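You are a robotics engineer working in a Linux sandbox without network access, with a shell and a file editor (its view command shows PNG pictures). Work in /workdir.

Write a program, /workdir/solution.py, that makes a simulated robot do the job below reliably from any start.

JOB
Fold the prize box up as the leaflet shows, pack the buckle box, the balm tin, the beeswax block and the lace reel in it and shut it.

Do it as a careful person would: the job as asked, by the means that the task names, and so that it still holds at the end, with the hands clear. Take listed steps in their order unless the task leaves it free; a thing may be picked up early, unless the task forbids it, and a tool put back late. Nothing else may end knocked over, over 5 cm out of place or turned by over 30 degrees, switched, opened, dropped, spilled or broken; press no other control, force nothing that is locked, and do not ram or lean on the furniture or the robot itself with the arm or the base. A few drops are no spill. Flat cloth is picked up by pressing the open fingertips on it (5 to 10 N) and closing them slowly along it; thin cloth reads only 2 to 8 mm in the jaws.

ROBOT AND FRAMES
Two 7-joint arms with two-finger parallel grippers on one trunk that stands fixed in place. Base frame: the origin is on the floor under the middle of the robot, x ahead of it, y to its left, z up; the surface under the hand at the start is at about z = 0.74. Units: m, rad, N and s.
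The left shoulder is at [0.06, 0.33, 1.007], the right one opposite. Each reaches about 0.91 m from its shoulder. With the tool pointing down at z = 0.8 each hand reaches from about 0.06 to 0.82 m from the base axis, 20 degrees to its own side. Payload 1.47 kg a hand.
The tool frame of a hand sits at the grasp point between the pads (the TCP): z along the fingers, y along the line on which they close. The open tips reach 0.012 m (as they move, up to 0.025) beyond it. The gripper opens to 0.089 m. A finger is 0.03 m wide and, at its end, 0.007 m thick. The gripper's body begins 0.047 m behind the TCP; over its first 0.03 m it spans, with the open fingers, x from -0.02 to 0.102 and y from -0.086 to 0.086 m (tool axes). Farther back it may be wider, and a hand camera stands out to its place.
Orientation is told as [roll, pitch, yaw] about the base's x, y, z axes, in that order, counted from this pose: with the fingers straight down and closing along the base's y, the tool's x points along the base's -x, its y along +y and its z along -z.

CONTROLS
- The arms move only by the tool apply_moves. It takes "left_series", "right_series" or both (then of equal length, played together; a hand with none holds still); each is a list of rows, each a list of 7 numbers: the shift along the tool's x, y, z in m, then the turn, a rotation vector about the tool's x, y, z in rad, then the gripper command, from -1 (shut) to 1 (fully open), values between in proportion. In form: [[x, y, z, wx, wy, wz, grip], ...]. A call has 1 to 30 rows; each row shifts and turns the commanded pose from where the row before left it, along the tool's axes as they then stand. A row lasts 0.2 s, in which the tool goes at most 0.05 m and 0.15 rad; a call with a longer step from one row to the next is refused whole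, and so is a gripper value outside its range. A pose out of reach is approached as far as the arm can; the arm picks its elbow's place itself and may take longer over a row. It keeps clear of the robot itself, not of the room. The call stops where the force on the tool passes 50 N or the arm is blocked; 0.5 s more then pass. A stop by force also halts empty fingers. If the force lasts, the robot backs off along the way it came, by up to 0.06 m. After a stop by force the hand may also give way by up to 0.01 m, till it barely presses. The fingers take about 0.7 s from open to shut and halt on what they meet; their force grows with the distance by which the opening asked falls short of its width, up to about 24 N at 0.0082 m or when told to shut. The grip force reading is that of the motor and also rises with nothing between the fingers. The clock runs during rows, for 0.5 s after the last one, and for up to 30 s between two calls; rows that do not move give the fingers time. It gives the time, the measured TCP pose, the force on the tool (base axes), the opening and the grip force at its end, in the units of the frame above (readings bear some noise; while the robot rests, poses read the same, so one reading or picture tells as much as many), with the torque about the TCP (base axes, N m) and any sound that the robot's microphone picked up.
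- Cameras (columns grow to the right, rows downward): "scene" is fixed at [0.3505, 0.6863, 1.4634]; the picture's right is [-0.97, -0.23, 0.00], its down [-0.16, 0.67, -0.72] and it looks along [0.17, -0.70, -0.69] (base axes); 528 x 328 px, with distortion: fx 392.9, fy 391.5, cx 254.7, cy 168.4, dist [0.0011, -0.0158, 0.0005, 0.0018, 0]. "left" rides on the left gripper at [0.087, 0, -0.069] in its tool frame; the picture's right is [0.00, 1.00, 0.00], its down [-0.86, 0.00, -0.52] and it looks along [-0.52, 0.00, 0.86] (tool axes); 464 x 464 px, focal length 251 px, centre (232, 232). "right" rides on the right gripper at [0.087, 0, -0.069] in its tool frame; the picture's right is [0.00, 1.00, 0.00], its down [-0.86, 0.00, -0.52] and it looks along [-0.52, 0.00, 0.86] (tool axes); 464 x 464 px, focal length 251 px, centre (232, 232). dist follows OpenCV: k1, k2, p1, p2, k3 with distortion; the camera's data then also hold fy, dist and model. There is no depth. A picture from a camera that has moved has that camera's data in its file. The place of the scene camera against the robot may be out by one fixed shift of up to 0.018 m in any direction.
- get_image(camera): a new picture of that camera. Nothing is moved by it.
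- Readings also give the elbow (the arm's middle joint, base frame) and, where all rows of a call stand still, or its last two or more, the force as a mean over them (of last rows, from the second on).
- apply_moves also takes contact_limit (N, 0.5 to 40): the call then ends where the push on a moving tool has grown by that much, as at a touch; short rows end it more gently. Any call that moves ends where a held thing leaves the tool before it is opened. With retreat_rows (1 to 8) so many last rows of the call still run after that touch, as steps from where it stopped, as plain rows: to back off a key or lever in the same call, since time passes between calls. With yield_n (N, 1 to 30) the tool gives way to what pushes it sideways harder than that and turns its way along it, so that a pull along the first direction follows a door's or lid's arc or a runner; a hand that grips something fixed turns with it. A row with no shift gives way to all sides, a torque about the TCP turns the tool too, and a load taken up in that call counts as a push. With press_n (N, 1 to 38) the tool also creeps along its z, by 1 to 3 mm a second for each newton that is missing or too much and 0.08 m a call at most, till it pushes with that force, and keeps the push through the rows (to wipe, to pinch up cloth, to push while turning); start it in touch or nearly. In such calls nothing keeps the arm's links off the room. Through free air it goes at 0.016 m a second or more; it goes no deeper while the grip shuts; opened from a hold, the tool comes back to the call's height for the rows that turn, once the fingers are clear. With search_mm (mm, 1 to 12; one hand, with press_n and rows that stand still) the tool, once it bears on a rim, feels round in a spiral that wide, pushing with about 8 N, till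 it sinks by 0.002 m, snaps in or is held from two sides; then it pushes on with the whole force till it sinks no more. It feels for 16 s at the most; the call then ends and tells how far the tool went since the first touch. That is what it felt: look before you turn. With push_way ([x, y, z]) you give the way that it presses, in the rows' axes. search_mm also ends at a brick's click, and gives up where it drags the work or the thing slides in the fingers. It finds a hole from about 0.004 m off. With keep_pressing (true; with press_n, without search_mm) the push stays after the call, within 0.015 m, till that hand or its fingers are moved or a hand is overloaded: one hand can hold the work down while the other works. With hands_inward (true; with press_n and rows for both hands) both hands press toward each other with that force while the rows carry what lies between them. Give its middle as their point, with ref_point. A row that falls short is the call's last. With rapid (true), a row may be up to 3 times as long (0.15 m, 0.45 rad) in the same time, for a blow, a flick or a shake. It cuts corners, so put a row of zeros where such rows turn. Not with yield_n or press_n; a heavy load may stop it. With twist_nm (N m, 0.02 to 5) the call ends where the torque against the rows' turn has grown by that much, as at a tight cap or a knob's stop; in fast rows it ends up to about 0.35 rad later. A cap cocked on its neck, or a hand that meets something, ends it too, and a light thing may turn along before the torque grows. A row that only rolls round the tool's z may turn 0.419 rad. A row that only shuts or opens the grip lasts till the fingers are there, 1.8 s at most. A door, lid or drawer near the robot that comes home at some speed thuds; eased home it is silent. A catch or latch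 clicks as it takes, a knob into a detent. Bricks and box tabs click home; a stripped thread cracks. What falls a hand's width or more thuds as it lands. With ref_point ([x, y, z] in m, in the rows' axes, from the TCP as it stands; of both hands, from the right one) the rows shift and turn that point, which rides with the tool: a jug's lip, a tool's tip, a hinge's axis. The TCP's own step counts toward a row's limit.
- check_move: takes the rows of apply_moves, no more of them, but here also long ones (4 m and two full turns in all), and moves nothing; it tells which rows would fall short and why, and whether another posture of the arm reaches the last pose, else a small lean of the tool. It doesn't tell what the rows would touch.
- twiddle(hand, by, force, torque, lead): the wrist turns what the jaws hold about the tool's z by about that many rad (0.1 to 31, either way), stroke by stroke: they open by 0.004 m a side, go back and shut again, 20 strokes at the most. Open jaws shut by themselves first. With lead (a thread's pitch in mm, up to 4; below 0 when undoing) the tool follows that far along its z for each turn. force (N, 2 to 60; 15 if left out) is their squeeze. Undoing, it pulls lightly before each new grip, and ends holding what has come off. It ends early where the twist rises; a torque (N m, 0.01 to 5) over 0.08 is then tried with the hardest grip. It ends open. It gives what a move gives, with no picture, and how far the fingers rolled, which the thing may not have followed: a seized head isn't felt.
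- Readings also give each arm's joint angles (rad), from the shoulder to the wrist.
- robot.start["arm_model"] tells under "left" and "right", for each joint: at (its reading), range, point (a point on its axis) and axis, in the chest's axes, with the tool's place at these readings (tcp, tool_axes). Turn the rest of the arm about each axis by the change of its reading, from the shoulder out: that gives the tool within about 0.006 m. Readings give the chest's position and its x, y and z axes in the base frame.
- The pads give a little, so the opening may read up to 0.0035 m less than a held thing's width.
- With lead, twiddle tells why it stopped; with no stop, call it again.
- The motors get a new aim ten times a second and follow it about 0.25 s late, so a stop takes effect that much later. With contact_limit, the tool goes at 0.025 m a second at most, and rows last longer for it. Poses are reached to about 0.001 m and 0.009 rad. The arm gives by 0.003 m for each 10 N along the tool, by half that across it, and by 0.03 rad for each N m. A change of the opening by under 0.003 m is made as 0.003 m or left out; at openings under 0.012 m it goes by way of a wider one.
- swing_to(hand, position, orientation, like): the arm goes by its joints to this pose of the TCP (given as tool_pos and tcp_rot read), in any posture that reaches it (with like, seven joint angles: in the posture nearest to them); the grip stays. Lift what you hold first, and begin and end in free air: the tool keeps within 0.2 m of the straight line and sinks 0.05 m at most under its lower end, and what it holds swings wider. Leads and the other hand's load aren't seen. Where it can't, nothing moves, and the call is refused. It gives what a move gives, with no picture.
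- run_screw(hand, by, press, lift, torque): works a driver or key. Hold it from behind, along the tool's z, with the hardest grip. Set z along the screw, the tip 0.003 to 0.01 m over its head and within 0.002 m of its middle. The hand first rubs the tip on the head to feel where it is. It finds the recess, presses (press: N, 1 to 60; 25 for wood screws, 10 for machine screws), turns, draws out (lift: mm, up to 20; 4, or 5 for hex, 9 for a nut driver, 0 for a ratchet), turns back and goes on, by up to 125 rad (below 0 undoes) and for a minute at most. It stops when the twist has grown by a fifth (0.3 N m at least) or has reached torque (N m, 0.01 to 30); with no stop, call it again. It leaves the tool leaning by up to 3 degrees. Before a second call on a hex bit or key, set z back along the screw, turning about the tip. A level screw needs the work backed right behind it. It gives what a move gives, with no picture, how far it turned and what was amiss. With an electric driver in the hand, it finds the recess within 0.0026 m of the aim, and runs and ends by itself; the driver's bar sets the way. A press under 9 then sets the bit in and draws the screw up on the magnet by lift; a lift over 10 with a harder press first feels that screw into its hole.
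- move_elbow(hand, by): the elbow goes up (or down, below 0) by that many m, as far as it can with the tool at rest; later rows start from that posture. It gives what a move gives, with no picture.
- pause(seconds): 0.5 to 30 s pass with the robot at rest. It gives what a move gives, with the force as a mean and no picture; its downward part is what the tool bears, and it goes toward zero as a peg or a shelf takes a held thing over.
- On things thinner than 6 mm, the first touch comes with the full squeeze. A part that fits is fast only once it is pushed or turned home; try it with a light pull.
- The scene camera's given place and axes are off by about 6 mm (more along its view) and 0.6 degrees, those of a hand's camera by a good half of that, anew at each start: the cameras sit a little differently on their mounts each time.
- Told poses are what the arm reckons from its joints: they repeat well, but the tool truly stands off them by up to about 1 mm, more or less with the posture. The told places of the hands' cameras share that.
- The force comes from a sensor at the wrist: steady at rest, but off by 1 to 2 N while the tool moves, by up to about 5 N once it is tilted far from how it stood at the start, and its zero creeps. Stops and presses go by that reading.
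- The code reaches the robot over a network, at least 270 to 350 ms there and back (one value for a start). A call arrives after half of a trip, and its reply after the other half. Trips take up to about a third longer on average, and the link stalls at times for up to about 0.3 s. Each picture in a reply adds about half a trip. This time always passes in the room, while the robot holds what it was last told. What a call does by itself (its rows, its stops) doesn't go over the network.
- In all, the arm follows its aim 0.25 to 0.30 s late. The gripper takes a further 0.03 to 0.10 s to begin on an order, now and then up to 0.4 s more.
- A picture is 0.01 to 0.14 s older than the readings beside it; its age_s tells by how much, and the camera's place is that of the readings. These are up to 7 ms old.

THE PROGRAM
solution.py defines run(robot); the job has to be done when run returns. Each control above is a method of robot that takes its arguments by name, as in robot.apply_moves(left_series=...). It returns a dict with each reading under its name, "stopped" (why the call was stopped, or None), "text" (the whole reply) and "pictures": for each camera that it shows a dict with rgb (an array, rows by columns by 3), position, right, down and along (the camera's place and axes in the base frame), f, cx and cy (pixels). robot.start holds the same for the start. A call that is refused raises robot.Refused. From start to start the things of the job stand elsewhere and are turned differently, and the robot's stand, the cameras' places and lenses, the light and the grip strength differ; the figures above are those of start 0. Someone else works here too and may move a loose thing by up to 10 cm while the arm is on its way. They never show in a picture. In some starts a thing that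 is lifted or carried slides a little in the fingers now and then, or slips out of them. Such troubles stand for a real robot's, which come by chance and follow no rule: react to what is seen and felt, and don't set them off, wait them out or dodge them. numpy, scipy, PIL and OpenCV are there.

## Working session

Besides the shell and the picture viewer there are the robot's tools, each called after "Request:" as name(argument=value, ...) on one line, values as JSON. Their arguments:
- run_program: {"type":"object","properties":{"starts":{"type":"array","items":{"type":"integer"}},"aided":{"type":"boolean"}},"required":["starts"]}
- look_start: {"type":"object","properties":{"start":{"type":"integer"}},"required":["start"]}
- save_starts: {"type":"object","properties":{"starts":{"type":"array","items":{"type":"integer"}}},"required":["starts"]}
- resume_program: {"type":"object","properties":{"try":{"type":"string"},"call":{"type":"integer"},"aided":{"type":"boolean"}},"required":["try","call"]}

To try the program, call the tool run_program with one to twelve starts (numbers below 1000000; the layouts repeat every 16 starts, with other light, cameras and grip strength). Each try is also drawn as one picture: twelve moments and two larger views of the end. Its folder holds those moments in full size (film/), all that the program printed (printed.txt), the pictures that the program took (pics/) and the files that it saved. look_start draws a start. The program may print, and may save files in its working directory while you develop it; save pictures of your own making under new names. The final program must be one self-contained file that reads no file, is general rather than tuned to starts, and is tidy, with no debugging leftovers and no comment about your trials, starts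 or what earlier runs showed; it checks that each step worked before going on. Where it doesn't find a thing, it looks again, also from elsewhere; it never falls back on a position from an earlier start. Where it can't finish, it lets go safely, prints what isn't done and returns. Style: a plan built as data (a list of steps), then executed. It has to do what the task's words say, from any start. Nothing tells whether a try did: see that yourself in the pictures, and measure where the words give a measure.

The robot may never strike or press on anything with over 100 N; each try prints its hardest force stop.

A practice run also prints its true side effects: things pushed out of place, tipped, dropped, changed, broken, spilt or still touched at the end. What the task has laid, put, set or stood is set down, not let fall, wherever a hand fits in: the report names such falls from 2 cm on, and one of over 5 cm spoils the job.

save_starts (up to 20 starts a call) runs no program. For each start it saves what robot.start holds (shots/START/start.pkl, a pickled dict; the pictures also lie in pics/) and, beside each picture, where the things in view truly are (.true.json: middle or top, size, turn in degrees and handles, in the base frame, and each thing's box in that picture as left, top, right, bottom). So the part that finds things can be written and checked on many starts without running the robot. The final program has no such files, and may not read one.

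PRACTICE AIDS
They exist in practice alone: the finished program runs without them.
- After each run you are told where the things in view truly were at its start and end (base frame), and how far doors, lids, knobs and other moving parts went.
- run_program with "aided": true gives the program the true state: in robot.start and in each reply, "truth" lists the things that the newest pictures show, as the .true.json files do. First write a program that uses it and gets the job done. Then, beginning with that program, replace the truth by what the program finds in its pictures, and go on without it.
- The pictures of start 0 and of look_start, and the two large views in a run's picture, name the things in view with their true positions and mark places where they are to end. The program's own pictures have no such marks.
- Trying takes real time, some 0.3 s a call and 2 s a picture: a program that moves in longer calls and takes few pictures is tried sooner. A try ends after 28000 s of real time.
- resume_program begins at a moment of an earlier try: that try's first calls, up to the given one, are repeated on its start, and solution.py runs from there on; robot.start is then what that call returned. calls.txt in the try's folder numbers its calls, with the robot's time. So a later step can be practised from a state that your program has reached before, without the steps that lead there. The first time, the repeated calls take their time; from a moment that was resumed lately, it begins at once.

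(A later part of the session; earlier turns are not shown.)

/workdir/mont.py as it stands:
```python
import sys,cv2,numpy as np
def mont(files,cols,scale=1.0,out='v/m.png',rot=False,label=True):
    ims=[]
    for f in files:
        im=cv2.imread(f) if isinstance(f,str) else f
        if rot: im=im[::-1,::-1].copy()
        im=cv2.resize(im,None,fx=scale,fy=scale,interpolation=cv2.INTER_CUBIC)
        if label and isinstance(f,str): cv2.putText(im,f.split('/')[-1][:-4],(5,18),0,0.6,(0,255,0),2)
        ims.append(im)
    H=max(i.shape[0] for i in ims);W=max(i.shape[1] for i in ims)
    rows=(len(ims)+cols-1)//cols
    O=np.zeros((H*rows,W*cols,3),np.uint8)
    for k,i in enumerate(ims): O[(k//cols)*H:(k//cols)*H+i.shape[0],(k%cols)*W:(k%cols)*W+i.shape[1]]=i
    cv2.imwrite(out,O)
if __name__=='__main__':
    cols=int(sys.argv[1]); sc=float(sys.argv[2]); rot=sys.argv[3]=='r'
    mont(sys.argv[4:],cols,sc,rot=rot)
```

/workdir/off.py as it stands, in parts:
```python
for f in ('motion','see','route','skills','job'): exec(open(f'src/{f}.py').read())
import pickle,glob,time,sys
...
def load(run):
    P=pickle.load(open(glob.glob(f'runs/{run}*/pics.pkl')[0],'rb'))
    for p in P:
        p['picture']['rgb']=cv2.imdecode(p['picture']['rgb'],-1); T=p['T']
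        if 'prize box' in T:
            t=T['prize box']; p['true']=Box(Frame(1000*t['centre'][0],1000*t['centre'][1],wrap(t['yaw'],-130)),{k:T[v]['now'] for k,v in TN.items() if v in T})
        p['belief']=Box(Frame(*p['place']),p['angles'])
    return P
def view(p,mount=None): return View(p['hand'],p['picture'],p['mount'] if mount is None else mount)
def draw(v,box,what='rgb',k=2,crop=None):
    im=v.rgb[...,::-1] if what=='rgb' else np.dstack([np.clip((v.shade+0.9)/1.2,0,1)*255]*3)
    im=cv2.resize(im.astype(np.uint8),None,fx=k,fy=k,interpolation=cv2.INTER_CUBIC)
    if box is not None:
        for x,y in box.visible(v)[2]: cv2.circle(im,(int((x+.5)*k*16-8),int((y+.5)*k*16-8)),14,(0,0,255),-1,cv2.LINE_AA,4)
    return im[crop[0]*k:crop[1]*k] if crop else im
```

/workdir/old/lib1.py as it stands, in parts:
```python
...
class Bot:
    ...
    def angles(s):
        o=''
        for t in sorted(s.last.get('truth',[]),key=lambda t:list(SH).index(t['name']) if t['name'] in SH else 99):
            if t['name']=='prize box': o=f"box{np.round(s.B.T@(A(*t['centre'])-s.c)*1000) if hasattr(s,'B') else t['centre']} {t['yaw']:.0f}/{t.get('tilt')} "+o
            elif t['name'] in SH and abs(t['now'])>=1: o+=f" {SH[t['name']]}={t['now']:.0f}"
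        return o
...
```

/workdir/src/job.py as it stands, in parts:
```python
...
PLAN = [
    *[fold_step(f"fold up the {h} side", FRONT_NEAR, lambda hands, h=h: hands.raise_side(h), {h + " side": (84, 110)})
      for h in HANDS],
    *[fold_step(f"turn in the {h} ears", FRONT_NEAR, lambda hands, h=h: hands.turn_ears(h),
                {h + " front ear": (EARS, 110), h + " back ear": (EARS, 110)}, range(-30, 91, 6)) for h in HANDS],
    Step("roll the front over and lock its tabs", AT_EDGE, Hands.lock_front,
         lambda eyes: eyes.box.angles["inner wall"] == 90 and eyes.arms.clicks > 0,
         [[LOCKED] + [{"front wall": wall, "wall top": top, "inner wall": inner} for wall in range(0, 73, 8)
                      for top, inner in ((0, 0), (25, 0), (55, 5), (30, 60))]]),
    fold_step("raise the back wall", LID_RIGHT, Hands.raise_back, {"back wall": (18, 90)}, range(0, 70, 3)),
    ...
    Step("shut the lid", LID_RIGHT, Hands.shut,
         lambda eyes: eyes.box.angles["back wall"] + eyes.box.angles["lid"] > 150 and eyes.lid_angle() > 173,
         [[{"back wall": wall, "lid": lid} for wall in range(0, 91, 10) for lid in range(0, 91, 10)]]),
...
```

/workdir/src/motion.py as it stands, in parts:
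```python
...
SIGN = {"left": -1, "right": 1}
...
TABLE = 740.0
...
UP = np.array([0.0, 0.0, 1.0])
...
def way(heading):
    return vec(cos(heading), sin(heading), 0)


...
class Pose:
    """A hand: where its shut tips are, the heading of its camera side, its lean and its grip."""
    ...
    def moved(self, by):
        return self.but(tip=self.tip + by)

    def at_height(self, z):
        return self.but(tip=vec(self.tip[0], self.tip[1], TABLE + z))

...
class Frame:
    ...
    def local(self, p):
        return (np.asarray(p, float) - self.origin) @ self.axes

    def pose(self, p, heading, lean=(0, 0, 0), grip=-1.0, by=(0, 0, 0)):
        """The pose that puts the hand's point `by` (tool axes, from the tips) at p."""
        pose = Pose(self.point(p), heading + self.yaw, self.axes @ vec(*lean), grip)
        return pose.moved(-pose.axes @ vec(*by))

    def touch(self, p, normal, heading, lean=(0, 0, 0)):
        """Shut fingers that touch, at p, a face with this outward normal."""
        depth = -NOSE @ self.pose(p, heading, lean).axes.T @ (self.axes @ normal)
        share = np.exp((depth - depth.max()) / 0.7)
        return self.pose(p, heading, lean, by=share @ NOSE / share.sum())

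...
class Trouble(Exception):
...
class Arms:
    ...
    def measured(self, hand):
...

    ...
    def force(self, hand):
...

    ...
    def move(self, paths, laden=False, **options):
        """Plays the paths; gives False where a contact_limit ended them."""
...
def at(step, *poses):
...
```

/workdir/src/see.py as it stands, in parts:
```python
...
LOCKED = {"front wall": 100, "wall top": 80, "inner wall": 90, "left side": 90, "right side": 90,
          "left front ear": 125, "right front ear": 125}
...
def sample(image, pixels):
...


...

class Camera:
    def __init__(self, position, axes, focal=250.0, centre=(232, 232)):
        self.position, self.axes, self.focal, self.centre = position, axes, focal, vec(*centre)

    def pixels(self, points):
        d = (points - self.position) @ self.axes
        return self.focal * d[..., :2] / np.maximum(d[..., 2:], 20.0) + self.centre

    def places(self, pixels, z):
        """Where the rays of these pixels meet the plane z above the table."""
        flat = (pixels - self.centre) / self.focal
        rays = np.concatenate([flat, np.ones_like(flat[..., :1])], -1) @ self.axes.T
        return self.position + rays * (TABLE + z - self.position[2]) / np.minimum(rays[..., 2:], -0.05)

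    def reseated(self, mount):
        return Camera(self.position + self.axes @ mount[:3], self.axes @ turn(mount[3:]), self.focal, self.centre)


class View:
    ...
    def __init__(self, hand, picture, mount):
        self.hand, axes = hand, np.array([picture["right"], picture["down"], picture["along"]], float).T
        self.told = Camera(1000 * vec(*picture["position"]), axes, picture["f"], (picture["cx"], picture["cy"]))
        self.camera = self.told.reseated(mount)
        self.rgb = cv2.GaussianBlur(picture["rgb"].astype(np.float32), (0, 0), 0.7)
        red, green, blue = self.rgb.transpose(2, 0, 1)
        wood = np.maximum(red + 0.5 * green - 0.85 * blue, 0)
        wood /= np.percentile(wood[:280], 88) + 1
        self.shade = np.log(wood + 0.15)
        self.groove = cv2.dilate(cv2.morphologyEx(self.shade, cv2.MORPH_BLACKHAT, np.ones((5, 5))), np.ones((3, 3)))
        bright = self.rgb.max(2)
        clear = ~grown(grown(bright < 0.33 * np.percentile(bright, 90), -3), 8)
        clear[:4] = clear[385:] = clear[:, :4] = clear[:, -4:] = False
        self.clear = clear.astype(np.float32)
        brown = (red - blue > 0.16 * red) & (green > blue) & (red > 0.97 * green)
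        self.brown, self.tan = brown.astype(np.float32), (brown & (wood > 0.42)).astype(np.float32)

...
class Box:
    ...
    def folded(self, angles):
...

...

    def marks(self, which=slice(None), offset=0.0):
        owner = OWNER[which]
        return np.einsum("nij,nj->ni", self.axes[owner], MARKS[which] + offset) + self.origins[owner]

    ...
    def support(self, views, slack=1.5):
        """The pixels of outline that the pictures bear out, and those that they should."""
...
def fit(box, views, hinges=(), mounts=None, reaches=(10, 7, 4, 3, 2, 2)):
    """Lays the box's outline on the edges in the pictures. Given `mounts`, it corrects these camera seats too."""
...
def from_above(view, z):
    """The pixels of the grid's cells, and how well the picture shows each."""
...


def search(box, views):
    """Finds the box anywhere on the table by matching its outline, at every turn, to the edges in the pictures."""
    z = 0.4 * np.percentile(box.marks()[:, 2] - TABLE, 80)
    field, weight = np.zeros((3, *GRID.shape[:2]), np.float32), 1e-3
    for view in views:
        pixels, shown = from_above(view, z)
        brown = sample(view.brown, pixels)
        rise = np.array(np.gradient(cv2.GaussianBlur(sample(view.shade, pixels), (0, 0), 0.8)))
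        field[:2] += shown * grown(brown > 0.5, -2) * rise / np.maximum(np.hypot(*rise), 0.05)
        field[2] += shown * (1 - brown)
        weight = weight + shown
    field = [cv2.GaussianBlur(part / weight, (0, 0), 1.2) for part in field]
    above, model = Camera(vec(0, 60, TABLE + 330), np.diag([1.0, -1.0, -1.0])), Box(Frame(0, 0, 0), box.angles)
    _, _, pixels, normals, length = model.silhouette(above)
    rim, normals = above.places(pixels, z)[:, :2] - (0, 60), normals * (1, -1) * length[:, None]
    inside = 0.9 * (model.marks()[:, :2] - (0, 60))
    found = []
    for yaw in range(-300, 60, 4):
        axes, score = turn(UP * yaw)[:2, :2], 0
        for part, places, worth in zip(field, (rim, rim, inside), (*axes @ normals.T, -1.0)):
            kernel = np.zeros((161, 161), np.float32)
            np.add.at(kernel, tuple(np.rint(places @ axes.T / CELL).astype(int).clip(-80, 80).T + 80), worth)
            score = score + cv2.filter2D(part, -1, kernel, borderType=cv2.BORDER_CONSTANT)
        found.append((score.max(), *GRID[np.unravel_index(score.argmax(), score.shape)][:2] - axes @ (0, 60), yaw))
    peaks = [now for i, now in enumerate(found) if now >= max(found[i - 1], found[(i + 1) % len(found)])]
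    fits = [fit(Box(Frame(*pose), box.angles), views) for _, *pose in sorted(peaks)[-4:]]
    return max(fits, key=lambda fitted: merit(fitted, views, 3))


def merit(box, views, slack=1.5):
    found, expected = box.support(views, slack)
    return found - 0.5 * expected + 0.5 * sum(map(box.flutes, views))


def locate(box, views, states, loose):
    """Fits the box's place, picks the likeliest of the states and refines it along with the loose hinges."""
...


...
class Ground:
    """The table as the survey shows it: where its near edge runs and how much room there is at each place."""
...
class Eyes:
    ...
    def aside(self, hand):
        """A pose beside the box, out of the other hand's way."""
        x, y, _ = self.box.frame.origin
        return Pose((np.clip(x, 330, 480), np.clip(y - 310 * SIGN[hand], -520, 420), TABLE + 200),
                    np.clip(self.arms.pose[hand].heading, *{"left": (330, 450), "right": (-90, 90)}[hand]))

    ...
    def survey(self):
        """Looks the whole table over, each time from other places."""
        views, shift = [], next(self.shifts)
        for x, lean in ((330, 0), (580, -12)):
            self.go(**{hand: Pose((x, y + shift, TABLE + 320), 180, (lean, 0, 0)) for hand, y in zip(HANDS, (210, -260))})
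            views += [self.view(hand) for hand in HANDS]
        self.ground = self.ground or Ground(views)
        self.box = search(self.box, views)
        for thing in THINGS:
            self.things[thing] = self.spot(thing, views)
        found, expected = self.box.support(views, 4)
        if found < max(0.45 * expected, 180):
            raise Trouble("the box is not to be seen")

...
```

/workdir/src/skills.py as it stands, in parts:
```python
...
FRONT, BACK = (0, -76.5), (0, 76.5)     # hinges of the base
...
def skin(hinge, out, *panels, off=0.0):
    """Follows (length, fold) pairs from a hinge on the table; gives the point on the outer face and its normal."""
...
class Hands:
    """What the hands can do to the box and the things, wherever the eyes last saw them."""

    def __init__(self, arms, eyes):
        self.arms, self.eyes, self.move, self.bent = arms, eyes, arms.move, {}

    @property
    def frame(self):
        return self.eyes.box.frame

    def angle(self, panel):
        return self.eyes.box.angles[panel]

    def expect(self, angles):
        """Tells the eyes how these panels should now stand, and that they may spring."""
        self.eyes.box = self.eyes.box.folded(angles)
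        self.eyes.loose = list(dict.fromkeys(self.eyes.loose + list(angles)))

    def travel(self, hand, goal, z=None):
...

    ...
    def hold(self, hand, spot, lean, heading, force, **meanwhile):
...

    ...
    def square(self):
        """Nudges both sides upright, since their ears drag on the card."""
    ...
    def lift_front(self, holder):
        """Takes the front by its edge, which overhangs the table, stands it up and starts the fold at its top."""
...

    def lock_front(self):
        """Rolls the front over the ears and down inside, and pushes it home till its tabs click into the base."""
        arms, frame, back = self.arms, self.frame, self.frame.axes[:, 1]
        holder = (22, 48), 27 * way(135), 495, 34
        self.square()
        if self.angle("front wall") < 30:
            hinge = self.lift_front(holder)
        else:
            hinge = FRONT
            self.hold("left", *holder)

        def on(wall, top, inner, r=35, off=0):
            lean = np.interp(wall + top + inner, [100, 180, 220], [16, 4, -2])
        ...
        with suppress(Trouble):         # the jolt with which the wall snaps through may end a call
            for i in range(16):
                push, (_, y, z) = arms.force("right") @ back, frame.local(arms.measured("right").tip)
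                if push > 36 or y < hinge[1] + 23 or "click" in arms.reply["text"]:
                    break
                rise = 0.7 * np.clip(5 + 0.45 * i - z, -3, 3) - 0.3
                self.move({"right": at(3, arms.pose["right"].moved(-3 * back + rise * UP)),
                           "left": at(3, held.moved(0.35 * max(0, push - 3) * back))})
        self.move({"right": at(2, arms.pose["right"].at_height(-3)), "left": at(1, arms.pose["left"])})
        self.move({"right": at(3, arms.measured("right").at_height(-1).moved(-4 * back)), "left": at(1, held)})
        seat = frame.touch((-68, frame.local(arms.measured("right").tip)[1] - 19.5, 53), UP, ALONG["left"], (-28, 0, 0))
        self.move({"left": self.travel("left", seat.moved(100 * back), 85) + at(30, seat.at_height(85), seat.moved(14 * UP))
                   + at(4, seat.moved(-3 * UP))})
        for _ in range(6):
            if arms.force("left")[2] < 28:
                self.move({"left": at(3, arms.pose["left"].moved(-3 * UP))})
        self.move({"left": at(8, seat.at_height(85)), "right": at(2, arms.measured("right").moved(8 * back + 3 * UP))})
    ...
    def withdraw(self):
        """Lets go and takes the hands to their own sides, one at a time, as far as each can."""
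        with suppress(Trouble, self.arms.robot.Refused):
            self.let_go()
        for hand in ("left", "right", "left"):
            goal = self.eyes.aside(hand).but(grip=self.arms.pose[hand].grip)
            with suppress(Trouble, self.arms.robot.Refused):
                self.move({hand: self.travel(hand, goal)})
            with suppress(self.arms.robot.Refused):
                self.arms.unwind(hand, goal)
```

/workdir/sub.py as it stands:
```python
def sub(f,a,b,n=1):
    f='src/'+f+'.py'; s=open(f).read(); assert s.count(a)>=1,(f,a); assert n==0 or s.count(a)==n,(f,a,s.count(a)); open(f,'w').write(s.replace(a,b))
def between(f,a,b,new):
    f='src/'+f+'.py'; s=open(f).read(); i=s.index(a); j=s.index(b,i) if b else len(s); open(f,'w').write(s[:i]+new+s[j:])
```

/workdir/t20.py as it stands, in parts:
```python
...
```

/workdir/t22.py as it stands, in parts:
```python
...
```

```bash
cd /workdir && for r in 23 24 26 27 31 32 35 44; do echo "== $r"; awk '/^\[4\]/,/^\[5\]/' runs/059_start$r/moves.txt | grep -E "^[0-9]+ lock_front" | sed -n 3,14p | grep -v "L(-5\|L(-6" | sed -E 's/ t=[0-9.]+//; s/lock_front //; s/ q[-0-9,]+//' | cut -c1-170 | tail -7; done
```

```text
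== 23
124 L(33,42,9) e22 lF(-1,-4,28) R(33,-34,8) e13 rF(3,13,12) box(2,5) -0/0 
125 L(33,42,9) e22 lF(-3,-6,29) R(33,-35,8) e16 rF(6,17,13) box(2,5) -0/0 
126 L(33,41,9) e22 lF(-5,-8,30) R(33,-35,8) e19 rF(5,21,11) box(3,4) -0/0 WT=96 IW=64 
127 L(33,41,10) e22 lF(-5,-11,32) R(33,-37,8) e20 rF(6,25,11) box(3,4) -0/0 WT=92 IW=69 
128 L(33,41,10) e22 lF(-5,-12,32) R(33,-40,8) e19 rF(5,23,12) box(3,4) -0/0 WT=83 IW=83 
129 L(33,41,10) e22 lF(-4,-11,31) R(32,-44,8) e19 rF(5,22,10) box(3,4) -0/0 WT=75 IW=96 
130 L(33,41,10) e22 lF(-4,-11,31) R(32,-47,8) e18 rF(6,22,10) box(3,4) -0/0 WT=71 IW=103 
== 24
148 L(33,42,9) e23 lF(-2,-3,27) R(33,-36,8) e14 rF(2,11,12) box(2,2) -0/0 
149 L(33,42,9) e22 lF(-3,-5,29) R(33,-36,9) e17 rF(0,16,11) box(2,2) -0/0 
150 L(33,42,9) e22 lF(-4,-7,30) R(33,-36,9) e20 rF(1,20,11) box(2,2) -0/0 WT=96 IW=63 
151 L(33,42,9) e22 lF(-5,-11,31) R(33,-37,9) e22 rF(1,23,9) box(2,2) -0/0 WT=94 IW=66 
152 L(33,42,9) e22 lF(-6,-13,32) R(33,-41,9) e22 rF(1,22,12) box(2,2) -0/0 WT=85 IW=79 
153 L(33,42,9) e22 lF(-6,-13,32) R(33,-43,9) e22 rF(1,23,12) box(2,2) -0/0 WT=80 IW=88 
154 L(33,42,9) e22 lF(-6,-13,32) R(33,-47,9) e21 rF(1,22,10) box(2,2) -0/0 WT=72 IW=100 
== 26
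150 L(33,42,9) e21 lF(-3,-8,30) R(31,-36,8) e14 rF(10,21,17) box(1,2) -0/0 WT=96 
151 L(33,41,9) e21 lF(-5,-12,32) R(30,-36,8) e17 rF(11,26,18) box(1,2) -0/0 IW=64 
152 L(33,41,9) e21 lF(-6,-15,33) R(30,-38,8) e18 rF(11,26,20) box(1,2) -0/0 WT=89 IW=73 
153 L(33,41,9) e20 lF(-6,-16,33) R(30,-41,8) e18 rF(11,26,19) box(1,2) -0/0 WT=82 IW=85 
154 L(33,41,9) e21 lF(-6,-16,34) R(29,-45,7) e16 rF(8,25,16) box(1,2) -0/0 WT=74 IW=98 
155 L(33,41,9) e20 lF(-6,-15,33) R(29,-53,4) e11 rF(2,19,7) box(1,2) -0/0 WT=78 IW=103 
156 L(33,41,9) e21 lF(-5,-14,33) R(29,-52,3) e12 rF(4,17,12) box(1,2) -1/0 WT=80 IW=100 heard: click, click
== 27
136 L(33,41,9) e18 lF(-4,-7,28) R(31,-36,8) e14 rF(8,21,14) box(1,2) -1/0 WT=96 IW=63 
137 L(33,41,9) e18 lF(-5,-11,30) R(31,-37,8) e16 rF(8,24,15) box(1,2) -1/0 IW=65 
138 L(33,41,9) e18 lF(-6,-13,31) R(31,-40,8) e17 rF(9,24,15) box(1,2) -1/0 WT=87 IW=77 
139 L(33,41,9) e18 lF(-6,-13,31) R(31,-42,7) e17 rF(9,25,16) box(1,2) -1/0 WT=81 IW=86 
140 L(33,41,9) e18 lF(-6,-13,31) R(30,-46,8) e16 rF(8,23,13) box(1,2) -1/0 WT=73 IW=100 
141 L(33,41,9) e18 lF(-6,-13,31) R(30,-52,6) e13 rF(4,20,10) box(1,2) -1/0 WT=70 IW=109 
142 L(33,41,9) e18 lF(-5,-12,31) R(30,-53,3) e12 rF(4,17,11) box(1,1) -1/0 WT=80 IW=100 heard: click, click
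== 31
129 L(32,40,9) e16 lF(-2,-4,29) R(32,-38,8) e15 rF(5,16,14) box(0,-1) -0/0 
130 L(32,40,9) e16 lF(-4,-7,30) R(32,-39,8) e17 rF(6,21,14) box(0,-1) -0/0 WT=96 
131 L(32,40,9) e16 lF(-6,-11,32) R(32,-39,8) e20 rF(7,25,15) box(0,-1) -0/0 IW=64 
132 L(32,39,9) e16 lF(-5,-12,33) R(32,-42,8) e20 rF(7,25,17) box(0,-1) -0/0 WT=87 IW=77 
133 L(32,39,9) e16 lF(-5,-12,33) R(32,-45,8) e20 rF(7,25,17) box(0,-1) -0/0 WT=81 IW=85 
134 L(32,39,9) e16 lF(-5,-13,33) R(32,-49,8) e19 rF(6,25,15) box(0,-1) -0/0 WT=73 IW=98 
135 L(32,39,9) e16 lF(-5,-13,33) R(31,-57,4) e13 rF(2,19,7) box(1,-3) -1/0 WT=79 IW=102 
== 32
141 L(33,41,9) e19 lF(-2,-4,28) R(32,-34,8) e14 rF(4,14,12) box(1,4) 0/0 FW=89 IW=62 
142 L(33,41,9) e18 lF(-2,-6,29) R(32,-35,8) e17 rF(6,17,13) box(1,4) 0/0 WT=96 
143 L(33,40,9) e18 lF(-4,-8,31) R(32,-35,8) e19 rF(4,23,10) box(1,4) 0/0 IW=64 
144 L(33,40,10) e18 lF(-4,-10,32) R(31,-38,8) e20 rF(5,22,14) box(1,3) 0/0 WT=89 IW=73 
145 L(33,39,9) e18 lF(-4,-10,32) R(31,-40,8) e20 rF(5,22,12) box(1,3) -1/0 WT=83 IW=82 
146 L(33,39,10) e18 lF(-4,-10,32) R(31,-44,8) e19 rF(4,22,10) box(1,3) -1/0 WT=75 IW=95 
147 L(33,39,10) e18 lF(-4,-11,32) R(31,-47,8) e19 rF(4,21,12) box(1,3) -1/0 WT=71 IW=103 
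== 35
154 L(34,42,9) e23 lF(-1,-2,27) R(32,-34,8) e15 rF(3,15,11) box(2,4) 0/0 
155 L(34,42,9) e23 lF(-1,-5,28) R(32,-34,8) e17 rF(3,18,12) box(2,4) 0/0 WT=96 
156 L(34,41,9) e22 lF(-3,-6,29) R(32,-34,8) e20 rF(4,22,12) box(2,4) 0/0 IW=64 
157 L(34,41,9) e22 lF(-5,-10,31) R(32,-35,9) e22 rF(4,25,13) box(2,4) 0/0 WT=94 IW=67 
158 L(34,41,9) e22 lF(-6,-11,32) R(32,-39,9) e22 rF(4,23,14) box(2,3) 0/0 WT=85 IW=80 
159 L(34,41,9) e22 lF(-4,-11,31) R(32,-42,8) e22 rF(4,24,14) box(2,3) 0/0 WT=79 IW=89 
160 L(34,41,9) e23 lF(-4,-11,31) R(32,-47,8) e20 rF(4,23,12) box(2,3) 0/0 WT=71 IW=102 
== 44
136 L(33,40,9) e18 lF(-2,-4,28) R(32,-34,8) e15 rF(3,16,16) box(1,3) 0/0 
137 L(33,40,9) e18 lF(-3,-5,29) R(32,-34,8) e18 rF(5,20,19) box(1,3) 0/0 WT=96 
138 L(33,40,9) e18 lF(-4,-8,30) R(32,-35,8) e20 rF(5,24,18) box(1,3) 0/0 IW=64 
139 L(33,40,9) e18 lF(-4,-10,31) R(32,-36,8) e22 rF(5,27,19) box(1,3) 0/0 WT=95 
140 L(33,40,9) e18 lF(-6,-12,32) R(32,-39,8) e22 rF(5,26,19) box(1,3) 0/0 WT=85 IW=80 
141 L(33,40,9) e18 lF(-6,-12,32) R(32,-43,8) e21 rF(3,26,16) box(1,3) -1/0 WT=77 IW=93 
142 L(33,39,9) e18 lF(-6,-12,32) R(32,-47,8) e19 rF(4,24,15) box(1,3) -1/0 WT=71 IW=104 
```

```bash
cd /workdir && sed -n '/def crease/,/def square/p' src/skills.py | tail -42; for r in 23 24 26 27 31 32 35 44; do echo "== $r"; awk '/^\[15\]/,0' runs/059_start$r/moves.txt | grep look | cut -c1-200; done
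```

```text
            self.felt(aim, top - short)
            if short < 1.5:
                break
            aim += min(4, 0.7 * short)
            self.move({hand: at(2, behind(aim))})
        self.arms.pause(seconds)
        self.move({hand: at(12, *map(behind, np.linspace(top, 64, 8)[1:])) + at(20, behind(55, 6), behind(55, 6).at_height(75))})

    def further(self, panel, goal, first):
        """How far to bend a panel for it to rest at the goal: `first` at first, then more by what is lacking."""
        before = self.bent.get(panel)
        top = before + 1.2 * (goal - self.angle(panel)) if before and self.angle(panel) > 55 else before or first
        self.bent[panel] = min(top, 172)
        return self.bent[panel]

    def raise_side(self, hand):
        s, panel = SIGN[hand], hand + " side"
        self.fold(panel, hand, ACROSS[hand], (91.5 * s, 0), 49, 17, ((-20 * s, 0), (-22 * s, 0, 0), ALONG[OTHER[hand]], 34),
                  self.further(panel, 91, 152), 6)
        self.expect({panel: 91, hand + " front ear": -20, hand + " back ear": -20})

    def turn_ears(self, hand):
        """Sweeps both ears of a side round, from outside, with the shut fingers upright."""
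        s, frame = SIGN[hand], self.frame

        def behind(end, angle, off=0):
            along, normal = vec(-s * sin(angle), end * cos(angle), 0), vec(s * cos(angle), end * sin(angle), 0)
            p = 36 * along + np.clip(3 * normal, -1, 1) * (SIDE, 13, 0)
            p += normal * (abs(normal) @ (SIDE, 13, 0) + 1.5 + off - p @ normal)
            return frame.pose(p + (92 * s, 73.2 * end, 14), ALONG[hand])

        ears = {end: hand + name for end, name in ((1, " back ear"), (-1, " front ear")) if self.angle(hand + name) < EARS}
        self.hold(OTHER[hand], (-30 * s, 0), (-18 * s, 0, 0), ALONG[OTHER[hand]], 12,
                  **{hand: self.travel(hand, behind(max(ears), -35, 14))})
        for end, ear in ears.items():
            self.move({hand: self.travel(hand, behind(end, -35, 14)) + at(25, behind(end, -35, 14))})
            self.move({hand: at(12, *[behind(end, a) for a in np.linspace(-35, 152, 14)])})
            self.arms.pause(3)
            self.move({hand: at(20, *[behind(end, a) for a in (130, 110, 90, 70, 60)]) + at(30, behind(end, 60).at_height(75))})
            self.eyes.box = self.eyes.box.folded({ear: 83})

    def square(self):
== 23
  look 348 t=894 [ 442. -133. -181.] s=0.80/2390 err(2.8,-0.4,0.2) RBE=82/89 BW=84/87 LID=89/89 FL=74/90
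  look 351 t=904 [ 443. -132. -181.] s=0.00/0 err(1.8,-0.8,0.4) RBE=82/89 BW=88/87 FL=74/90
== 24
  look 399 t=980 [ 496.  -31. -181.] s=0.66/2192 err(0.0,-0.8,0.4) RBE=79/89 LBE=82/89 BW=75/87 LID=11/90 FL=75/89
  look 416 t=1027 [ 496.  -40. -181.] s=0.84/2754 err(-0.4,7.8,0.2) RBE=79/89 LBE=82/89 BW=98/87 LID=80/92 FL=67/88
  look 419 t=1036 [ 497.  -31. -181.] s=0.00/0 err(-0.7,-0.6,0.3) RBE=79/89 LBE=82/89 BW=88/87 LID=90/92 FL=67/88
== 26
  look 385 t=978 [ 402. -187. -180.] s=0.80/2619 err(0.5,0.7,0.4) BW=83/87 LID=91/90 FL=76/89
  look 388 t=988 [ 403. -188. -180.] s=0.00/0 err(0.0,2.1,0.3) BW=88/87 FL=76/89
== 27
  look 351 t=893 [ 374. -129. -180.] s=0.83/2737 err(-0.1,-1.6,-0.5) BW=84/87 LID=90/90 FL=74/89
  look 354 t=906 [ 375. -131. -181.] s=0.00/0 err(-0.9,-0.2,-0.5) BW=88/87 FL=74/89
== 31
  look 358 t=907 [ 373.  -60. -180.] s=0.79/2546 err(-1.1,2.2,-0.2) BW=83/87 LID=91/90 FL=73/89
  look 361 t=916 [ 373.  -61. -180.] s=0.00/0 err(-0.6,3.2,-0.2) BW=88/87 LID=88/90 FL=73/89
== 32
  look 368 t=917 [ 408.  -79. -180.] s=0.85/2326 err(0.9,-0.2,-0.5) BW=84/87 LID=88/89 FL=75/90
  look 371 t=926 [ 408.  -79. -180.] s=0.00/0 err(0.9,0.4,-0.4) BW=88/87 FL=75/90
== 35
  look 377 t=927 [ 438. -150. -181.] s=0.79/2378 err(0.5,-0.6,-0.6) BW=84/87 LID=89/90 FL=75/89
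  look 380 t=936 [ 439. -151. -181.] s=0.00/0 err(-0.2,-0.4,-1.0) BW=88/87 FL=75/89
== 44
  look 356 t=890 [ 386. -151. -180.] s=0.78/2573 err(1.5,-0.6,-0.4) BW=83/87 LID=90/90 FL=74/89 RW=94/94
  look 359 t=899 [ 386. -153. -180.] s=0.00/0 err(0.5,0.6,-0.4) BW=88/87 FL=74/89
```

```bash
cd /workdir && cat > t25.py <<'EOF'
exec(open('off.py').read())
ims=[]
for d in sorted(glob.glob('runs/05[5-9]*')):
    if not glob.glob(d+'/pics.pkl'): continue
    P=[p for p in load(d[5:]) if p['step']=='shut the lid' and 'look' in p['by'][:3]]
    for a,b in zip(P,P[1:]):
        if b['n']!=a['n']+2 or a['belief'].angles['lid']<80: continue
        v=[view(a),view(b)]; box=fit(b['belief'],v,reaches=(10,7,4))
        ms=sorted([(merit(box.folded(s),v,2),s['back wall'],s['lid']) for s in PLAN[-1].states[0]])[::-1]
        print(d[5:],a['n'],'belief %.0f'%merit(box,v,2),'flutes %.0f'%sum(map(box.flutes,v)),np.array(box.support(v,2)).round(),' '.join('%.0f(%d,%d)'%m for m in ms[:5]))
        if '059_start24' in d and not ims: ims=[draw(x,y,k=1) for y in (box,box.folded({'back wall':ms[0][1],'lid':ms[0][2]})) for x in v]
mont(ims,2,1.3)
EOF
python t25.py
```

```text
057_start22 539 belief 100 flutes -939 [1803. 2468.] 19(60,30) -7(70,30) -10(90,90) -13(70,20) -84(90,0)
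057_start28 450 belief 373 flutes -59 [1668. 2531.] 871(80,90) 378(90,90) 158(70,20) 124(80,10) 29(90,0)
058_start17 379 belief 321 flutes -601 [1615. 1986.] 415(80,90) 388(90,80) 305(90,90) 250(90,0) 159(80,10)
058_start20 353 belief 274 flutes -495 [1438. 1835.] 666(80,90) 429(90,90) 426(90,0) 371(80,20) 347(90,80)
058_start21 374 belief 434 flutes -339 [1565. 1924.] 506(80,90) 383(90,90) 300(90,0) 279(90,80) 278(80,10)
058_start29 377 belief 384 flutes -412 [1546. 1911.] 629(80,90) 474(90,90) 415(90,80) 317(90,0) 251(80,10)
058_start30 384 belief 418 flutes -392 [1616. 2004.] 719(80,90) 435(90,90) 411(90,0) 402(80,10) 336(70,20)
059_start23 346 belief 239 flutes -535 [1520. 2026.] 599(80,90) 407(90,80) 358(90,90) 344(90,0) 334(80,20)
059_start24 397 belief 95 flutes -719 [1459. 2010.] 175(80,10) 174(80,90) 158(90,90) 157(90,0) 95(70,20)
059_start26 383 belief 614 flutes -82 [1719. 2127.] 873(80,90) 703(90,90) 395(90,80) 291(90,0) 274(80,10)
059_start27 349 belief 471 flutes -427 [1757. 2145.] 769(80,90) 514(90,90) 428(90,80) 419(90,0) 390(80,10)
059_start31 356 belief 377 flutes -478 [1682. 2131.] 630(80,90) 399(90,90) 302(90,0) 274(80,10) 240(70,20)
059_start32 366 belief 353 flutes -531 [1531. 1826.] 365(80,90) 306(90,90) 303(90,80) 295(90,0) 244(80,10)
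059_start35 375 belief 237 flutes -692 [1566. 1965.] 470(80,90) 290(90,90) 263(90,0) 223(80,10) 171(80,20)
059_start44 354 belief 359 flutes -447 [1574. 1981.] 687(80,90) 405(90,90) 253(90,0) 238(70,20) 226(80,10)
```

View /workdir/v/m.png

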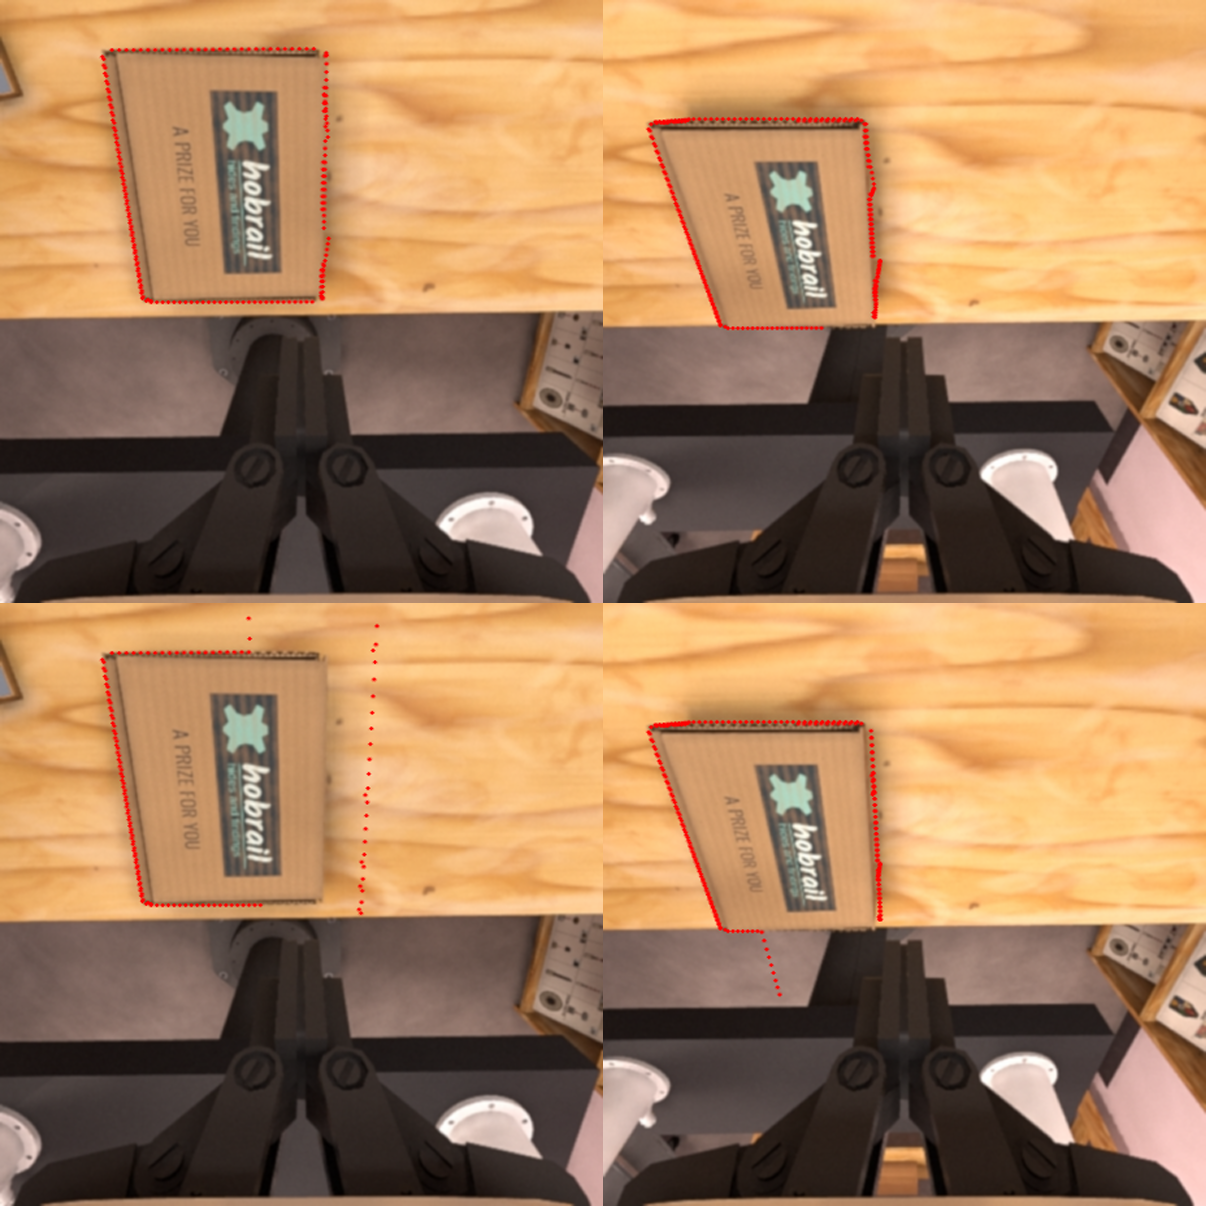

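```bash
cd /workdir && cp -r src old/src_059 && cat > ed.py <<'EOF'
from sub import *
sub('see','''        red, green, blue = self.rgb.transpose(2, 0, 1)
        wood = np.maximum(red + 0.5 * green - 0.85 * blue, 0)
''','''        red, green, blue = self.rgb.transpose(2, 0, 1)
        green = unclipped(green, 1.45 * blue * (blue < 240))
        red = unclipped(red, 1.25 * green * (blue < 240))
        wood = np.maximum(red + 0.5 * green - 0.85 * blue, 0)
''')
sub('see','''class Camera:
''','''def unclipped(channel, guess):
    """A colour channel, with the guess in those places where too much light has clipped it."""
    return channel + np.clip((channel - 238) / 14, 0, 1) * np.maximum(guess - channel, 0)


class Camera:
''')
sub('see','''    def marks(self, which''','''    @property
    def covered(self):
        return self.angles["back wall"] + self.angles["lid"] > 150

    def marks(self, which''')
sub('see','''    return found - 0.5 * expected + 0.5 * sum(map(box.flutes, views))''',
'''    return found - 0.5 * expected + (0 if box.covered else 0.5 * sum(map(box.flutes, views)))''')
sub('job','''eyes.box.angles["back wall"] + eyes.box.angles["lid"] > 150 and''','''eyes.box.covered and''')
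sub('see','''        field[2] += shown * (1 - brown)''','''        field[2] += shown * (1 - sample(view.tan, pixels))''')
EOF
python ed.py; python t25.py; python t20.py 059_start54; python t22.py | head -8
```

```text
057_start22 539 belief 571 flutes -942 [1804. 2467.] 477(90,90) 422(80,90) 108(70,90) 22(60,30) -5(70,30)
057_start28 450 belief 364 flutes -144 [1613. 2498.] 806(80,90) 390(90,90) 376(70,90) 162(70,20) 126(80,10)
058_start17 379 belief 624 flutes -604 [1615. 1983.] 842(90,80) 590(90,90) 536(80,90) 310(70,90) 255(90,0)
058_start20 353 belief 522 flutes -498 [1442. 1840.] 745(90,80) 556(80,90) 550(90,90) 428(90,0) 373(80,20)
058_start21 374 belief 594 flutes -352 [1559. 1929.] 661(90,80) 571(80,90) 514(90,90) 299(90,0) 282(80,10)
058_start29 377 belief 590 flutes -412 [1546. 1911.] 816(90,80) 597(80,90) 575(90,90) 342(70,90) 317(90,0)
058_start30 384 belief 614 flutes -392 [1616. 2004.] 686(80,90) 672(90,80) 595(90,90) 453(70,90) 411(90,0)
059_start23 346 belief 509 flutes -534 [1512. 2007.] 788(90,80) 661(80,90) 521(90,90) 381(70,90) 354(90,0)
059_start24 397 belief 456 flutes -715 [1463. 2014.] 506(80,90) 472(90,90) 367(90,80) 290(70,90) 184(80,10)
059_start26 383 belief 657 flutes -81 [1718. 2122.] 676(80,90) 645(90,80) 600(90,90) 289(90,0) 273(80,10)
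059_start27 349 belief 671 flutes -418 [1737. 2132.] 810(90,80) 734(80,90) 639(90,90) 439(90,0) 410(70,90)
059_start31 356 belief 610 flutes -488 [1673. 2125.] 742(80,90) 698(90,80) 592(90,90) 487(70,90) 325(80,10)
059_start32 366 belief 619 flutes -531 [1531. 1826.] 728(90,80) 592(80,90) 555(90,90) 295(90,0) 249(70,90)
059_start35 375 belief 577 flutes -597 [1543. 1932.] 650(90,80) 551(80,90) 541(90,90) 266(70,90) 244(90,0)
059_start44 354 belief 586 flutes -435 [1581. 1991.] 661(80,90) 586(90,80) 546(90,90) 433(70,90) 257(90,0)
true [ 367. -328. -153.] (np.float64(1119.5589053336357), np.float64(1161.97441012241)) 483.00175247370817 514.1290390613457 [ 368.06696246 -327.61814925 -152.67289958]
found [ 368.06084687 -327.5910795  -152.67587177] (np.float64(1113.8192806627565), np.float64(1156.7756444630534)) 514.2525779315978
118 [ 62.8  84.6  96.   98.2  99.8 100. ]
0.63 1055 right 899 satR 0.19 satG 0.00 err 5.6
0.76 1047 right 790 satR 0.12 satG 0.00 err 3.8
0.79 1059 right 802 satR 0.06 satG 0.00 err 4.5
0.81 1014 right 827 satR 0.07 satG 0.00 err 1.8
0.83 11 right 753 satR 0.13 satG 0.00 err 5.2
0.84 1031 right 813 satR 0.00 satG 0.00 err 6.8
0.85 9 right 862 satR 0.37 satG 0.00 err 3.6
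```

```bash
cd /workdir && cat > ed.py <<'EOF'
from sub import *
between('skills','''        holder = (22, 48), 27 * way(135), 495, 34
''','''        self.move({"right": at(2, arms.pose["right"].at_height(-3))''','''        holder, rolled = ((22, 48), 27 * way(135), 495, 34), "wall top" in self.bent
        self.square()
        if self.angle("front wall") < 30 and not rolled:
            hinge = self.lift_front(holder)
        else:
            hinge = FRONT
            self.hold("left", *holder)

        def on(wall, top, inner, r=35, off=0):
            top, inner = np.maximum((top, inner), (62, 38) if rolled else 0)        # once rolled, it stays curled
            lean = np.interp(wall + top + inner, [100, 180, 220], [16, 4, -2])
            return frame.touch(*skin((33, hinge[1]), 270, (49, wall), (6.7, top), (r, inner), off=off), 270, lean * way(270))

        def gap():
            return frame.local(arms.measured("right").tip)[1] - hinge[1]

        first, held = on(15 if rolled else 46, 15, 0, off=6), arms.pose["left"]
        self.move({"right": self.travel("right", first, 125) + at(20, first)})
        self.move({"right": at(5, *[on(*k) for k in ((65, 28, 3), (85, 36, 6), (90, 50, 8), (90, 80, 10), (90, 90, 35),
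                                                     (90, 90, 55, 42), (90, 90, 66, 44))])})
        if arms.force("right") @ back > 1 or arms.force("right")[2] > 1:
            self.bent["wall top"] = 90
        with suppress(Trouble):         # the jolt with which the wall snaps through may end a call
            for i in range(16):
                push, z = arms.force("right") @ back, arms.measured("right").tip[2] - TABLE
                if push > 36 or gap() < 23 or "click" in arms.reply["text"]:
                    break
                rise = 0.7 * np.clip(5 + 0.45 * i - z, -3, 3) - 0.3
                share = min(push / 2 + 1, 13) + arms.force("left") @ back       # the table bears the other half
                self.move({"right": at(3, arms.pose["right"].moved(-3 * back + rise * UP)),
                           "left": at(3, arms.pose["left"].moved(np.clip(share / 2, -3, 3) * back))})
        if gap() > 31 and not arms.clicks:
            raise Trouble("the inner wall does not go home")
''')
sub('job','''[[LOCKED] + [{"front wall": wall, "wall top": top, "inner wall": inner} for wall in range(0, 73, 8)
                      for top, inner in ((0, 0), (25, 0), (55, 5), (30, 60))]]''','''[[LOCKED] + [{"front wall": wall, "wall top": top, "inner wall": inner, "left front ear": 86, "right front ear": 86}
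                      for wall in range(0, 73, 8) for top, inner in ((0, 0), (25, 0), (57, 35))]]''')
sub('see','''        return Pose((np.clip(x, 330, 480), np.clip(y - 310 * SIGN[hand], -520, 420), TABLE + 200),''',
'''        return Pose((np.clip(x, 330, 480), max(np.clip(y, -400, 110) - 310 * SIGN[hand], -520), TABLE + 200),''')
sub('skills','''                self.move({hand: self.travel(hand, goal)})
            with''','''                self.move({hand: self.travel(hand, goal)}, contact_limit=15)
            with''')
sub('see','''        if found < max(0.45 * expected, 180):''','''        if found < max(0.5 * expected, 280):''')
EOF
python ed.py; cat > t26.py <<'EOF'
import sys
S=sys.argv[1]
exec(open('off.py').read().replace("f'src/{f}.py'","f'{S}/{f}.py'"))
names=[s.name for s in PLAN]; R=[]; 
for d in sorted(sum([glob.glob(f'runs/{r}*') for r in sys.argv[2:]],[])):
    A=load(d[5:]); P=[p for p in A if 'look' in p['by'][:3] and 'true' in p]; i=0
    sv=[p for p in A if 'survey' in p['by'][:3]][:4]
    if len(sv)==4:
        v=[view(p) for p in sv]; b=search(sv[0]['belief'],v); g=Ground(v); print(d[5:],'survey err %.0f'%np.linalg.norm(b.frame.origin-sv[3]['true'].frame.origin),np.array(b.support(v,4)).round(),'edge',g.edge,'blocked',(g.map<0).sum(),end=' | ')
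    low=[]
    while i<len(P):
        ps=[P[i]]
        if i+1<len(P) and P[i+1]['n']-P[i]['n']<=3 and np.allclose(P[i+1]['place'],P[i]['place']) and 'bring' not in P[i]['by']: ps.append(P[i+1])
        i+=len(ps); p=ps[-1]; step=PLAN[names.index(p['step'])]; v=[view(q) for q in ps]; t=p['true']
        b=locate(p['belief'],v,step.states if len(ps)==2 else (),p['loose']); s=b.support(v,2)
        e=np.linalg.norm(b.frame.origin-t.frame.origin); ae=[abs(b.angles[k]-t.angles[k]) for c in step.states if len(ps)==2 and len(c[0])==1 for k in c[0]]
        if p['mount'].any(): R.append((s[0]/s[1],e,abs(b.frame.yaw-t.frame.yaw),max(ae,default=np.nan)))
        if s[0]/s[1]<.72 or (e>5 and p['mount'].any()) or max(ae,default=0)>14: low.append(f"{p['n']}:{s[0]/s[1]:.2f},{e:.0f}mm,{max(ae,default=0):.0f}")
    print(*low)
np.set_printoptions(precision=2); print(len(R)); print(np.nanpercentile(R,[0,2,50,90,98,100],axis=0).T)
EOF
time python t26.py old/src_059 058 059 > o1.txt & python t26.py src 058 059 > o2.txt; wait; cat o1.txt o2.txt
```

```text
058_start17 survey err 2 [1685. 1872.] edge 312.0 blocked 9230 | 
058_start20 survey err 6 [1595. 1813.] edge 360.0 blocked 9185 | 18:0.18,17mm,0
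058_start21 survey err 3 [1367. 1811.] edge 220.0 blocked 13436 | 
058_start29 survey err 2 [1767. 1799.] edge 316.0 blocked 12425 | 
058_start30 survey err 5 [1851. 1972.] edge 360.0 blocked 9221 | 18:0.12,30mm,0 28:0.21,44mm,0
058_start38 survey err 8 [1138. 1147.] edge 220.0 blocked 17467 | 17:0.20,15mm,0
059_start23 survey err 4 [1579. 1650.] edge 316.0 blocked 11905 | 
059_start24 survey err 5 [1817. 1955.] edge 364.0 blocked 9056 | 18:0.16,36mm,0 27:0.63,5mm,0 399:0.66,1mm,0 416:0.84,8mm,0
059_start26 survey err 3 [1464. 1486.] edge 224.0 blocked 17607 | 
059_start27 survey err 4 [1748. 1991.] edge 224.0 blocked 16448 | 
059_start31 survey err 7 [1303. 1859.] edge 224.0 blocked 11116 | 
059_start32 survey err 6 [1491. 1955.] edge 272.0 blocked 11330 | 19:0.33,35mm,0
059_start35 survey err 6 [1822. 1892.] edge 312.0 blocked 11778 | 19:0.17,41mm,0
059_start41 survey err 5 [1675. 1922.] edge 360.0 blocked 9734 | 21:0.29,6mm,0 29:0.26,1mm,0
059_start44 survey err 6 [1831. 1906.] edge 224.0 blocked 14427 | 
059_start54 survey err 854 [242. 243.] edge 220.0 blocked 12254 | 
296
[[0.66 0.8  0.96 0.99 1.   1.  ]
 [0.18 0.36 1.5  2.39 2.88 7.83]
 [0.   0.01 0.21 0.45 0.59 0.7 ]
 [0.03 0.07 0.86 2.95 4.33 6.15]]
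058_start17 survey err 2 [1812. 1829.] edge 316.0 blocked 9275 | 
058_start20 survey err 6 [1837. 1879.] edge 360.0 blocked 9766 | 18:0.18,17mm,0
058_start21 survey err 4 [1805. 1869.] edge 220.0 blocked 14445 | 
058_start29 survey err 2 [1765. 1796.] edge 316.0 blocked 12425 | 
058_start30 survey err 5 [1883. 1974.] edge 364.0 blocked 9949 | 18:0.12,30mm,0 28:0.22,44mm,0
058_start38 survey err 8 [1135. 1144.] edge 220.0 blocked 17815 | 17:0.20,15mm,0
059_start23 survey err 4 [1579. 1647.] edge 316.0 blocked 12113 | 
059_start24 survey err 4 [1862. 1934.] edge 364.0 blocked 9495 | 18:0.16,37mm,0 27:0.63,5mm,0 399:0.70,1mm,0 416:0.84,8mm,0
059_start26 survey err 3 [1515. 1522.] edge 224.0 blocked 18124 | 
059_start27 survey err 3 [1905. 1972.] edge 224.0 blocked 17019 | 
059_start31 survey err 5 [1787. 1960.] edge 224.0 blocked 12397 | 
059_start32 survey err 3 [1756. 1992.] edge 272.0 blocked 12443 | 19:0.33,35mm,0
059_start35 survey err 6 [1899. 1922.] edge 312.0 blocked 13669 | 19:0.18,41mm,0
059_start41 survey err 5 [1670. 1910.] edge 360.0 blocked 9736 | 21:0.28,6mm,0 29:0.26,1mm,0
059_start44 survey err 6 [1844. 1907.] edge 224.0 blocked 15162 | 
059_start54 survey err 1 [1114. 1157.] edge 224.0 blocked 13222 | 
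296
[[0.7  0.81 0.96 0.99 1.   1.  ]
 [0.18 0.36 1.49 2.42 2.88 7.82]
 [0.   0.01 0.21 0.44 0.58 0.7 ]
 [0.05 0.07 0.84 3.   4.26 6.29]]
real	2m2.531s
user	2m0.702s
sys	0m0.352s
```

```bash
cd /workdir && cat > t27.py <<'EOF'
exec(open('off.py').read())
ims=[]
for r in sys.argv[1:]:
    A=load(r); sv=[p for p in A if 'survey' in p['by'][:3]][:4]; v=[view(p) for p in sv]; g=Ground(v)
    im=0; w=1e-3
    for x in v:
        px,sh=from_above(x,0); im=im+sample(x.rgb,px)*sh[...,None]; w=w+sh
    im=(im/w[...,None]).astype(np.uint8); im[g.map<0]=im[g.map<0]*0.5+np.array([0,0,127]); im[int((g.edge-100)/4)]=(255,0,0)
    ims.append(im[::-1,::-1,::-1].copy())
mont(ims,3,1.3)
EOF
python t27.py 059_start35 059_start31 059_start32 058_start21 059_start54 058_start30
```

```text
(no output)
```

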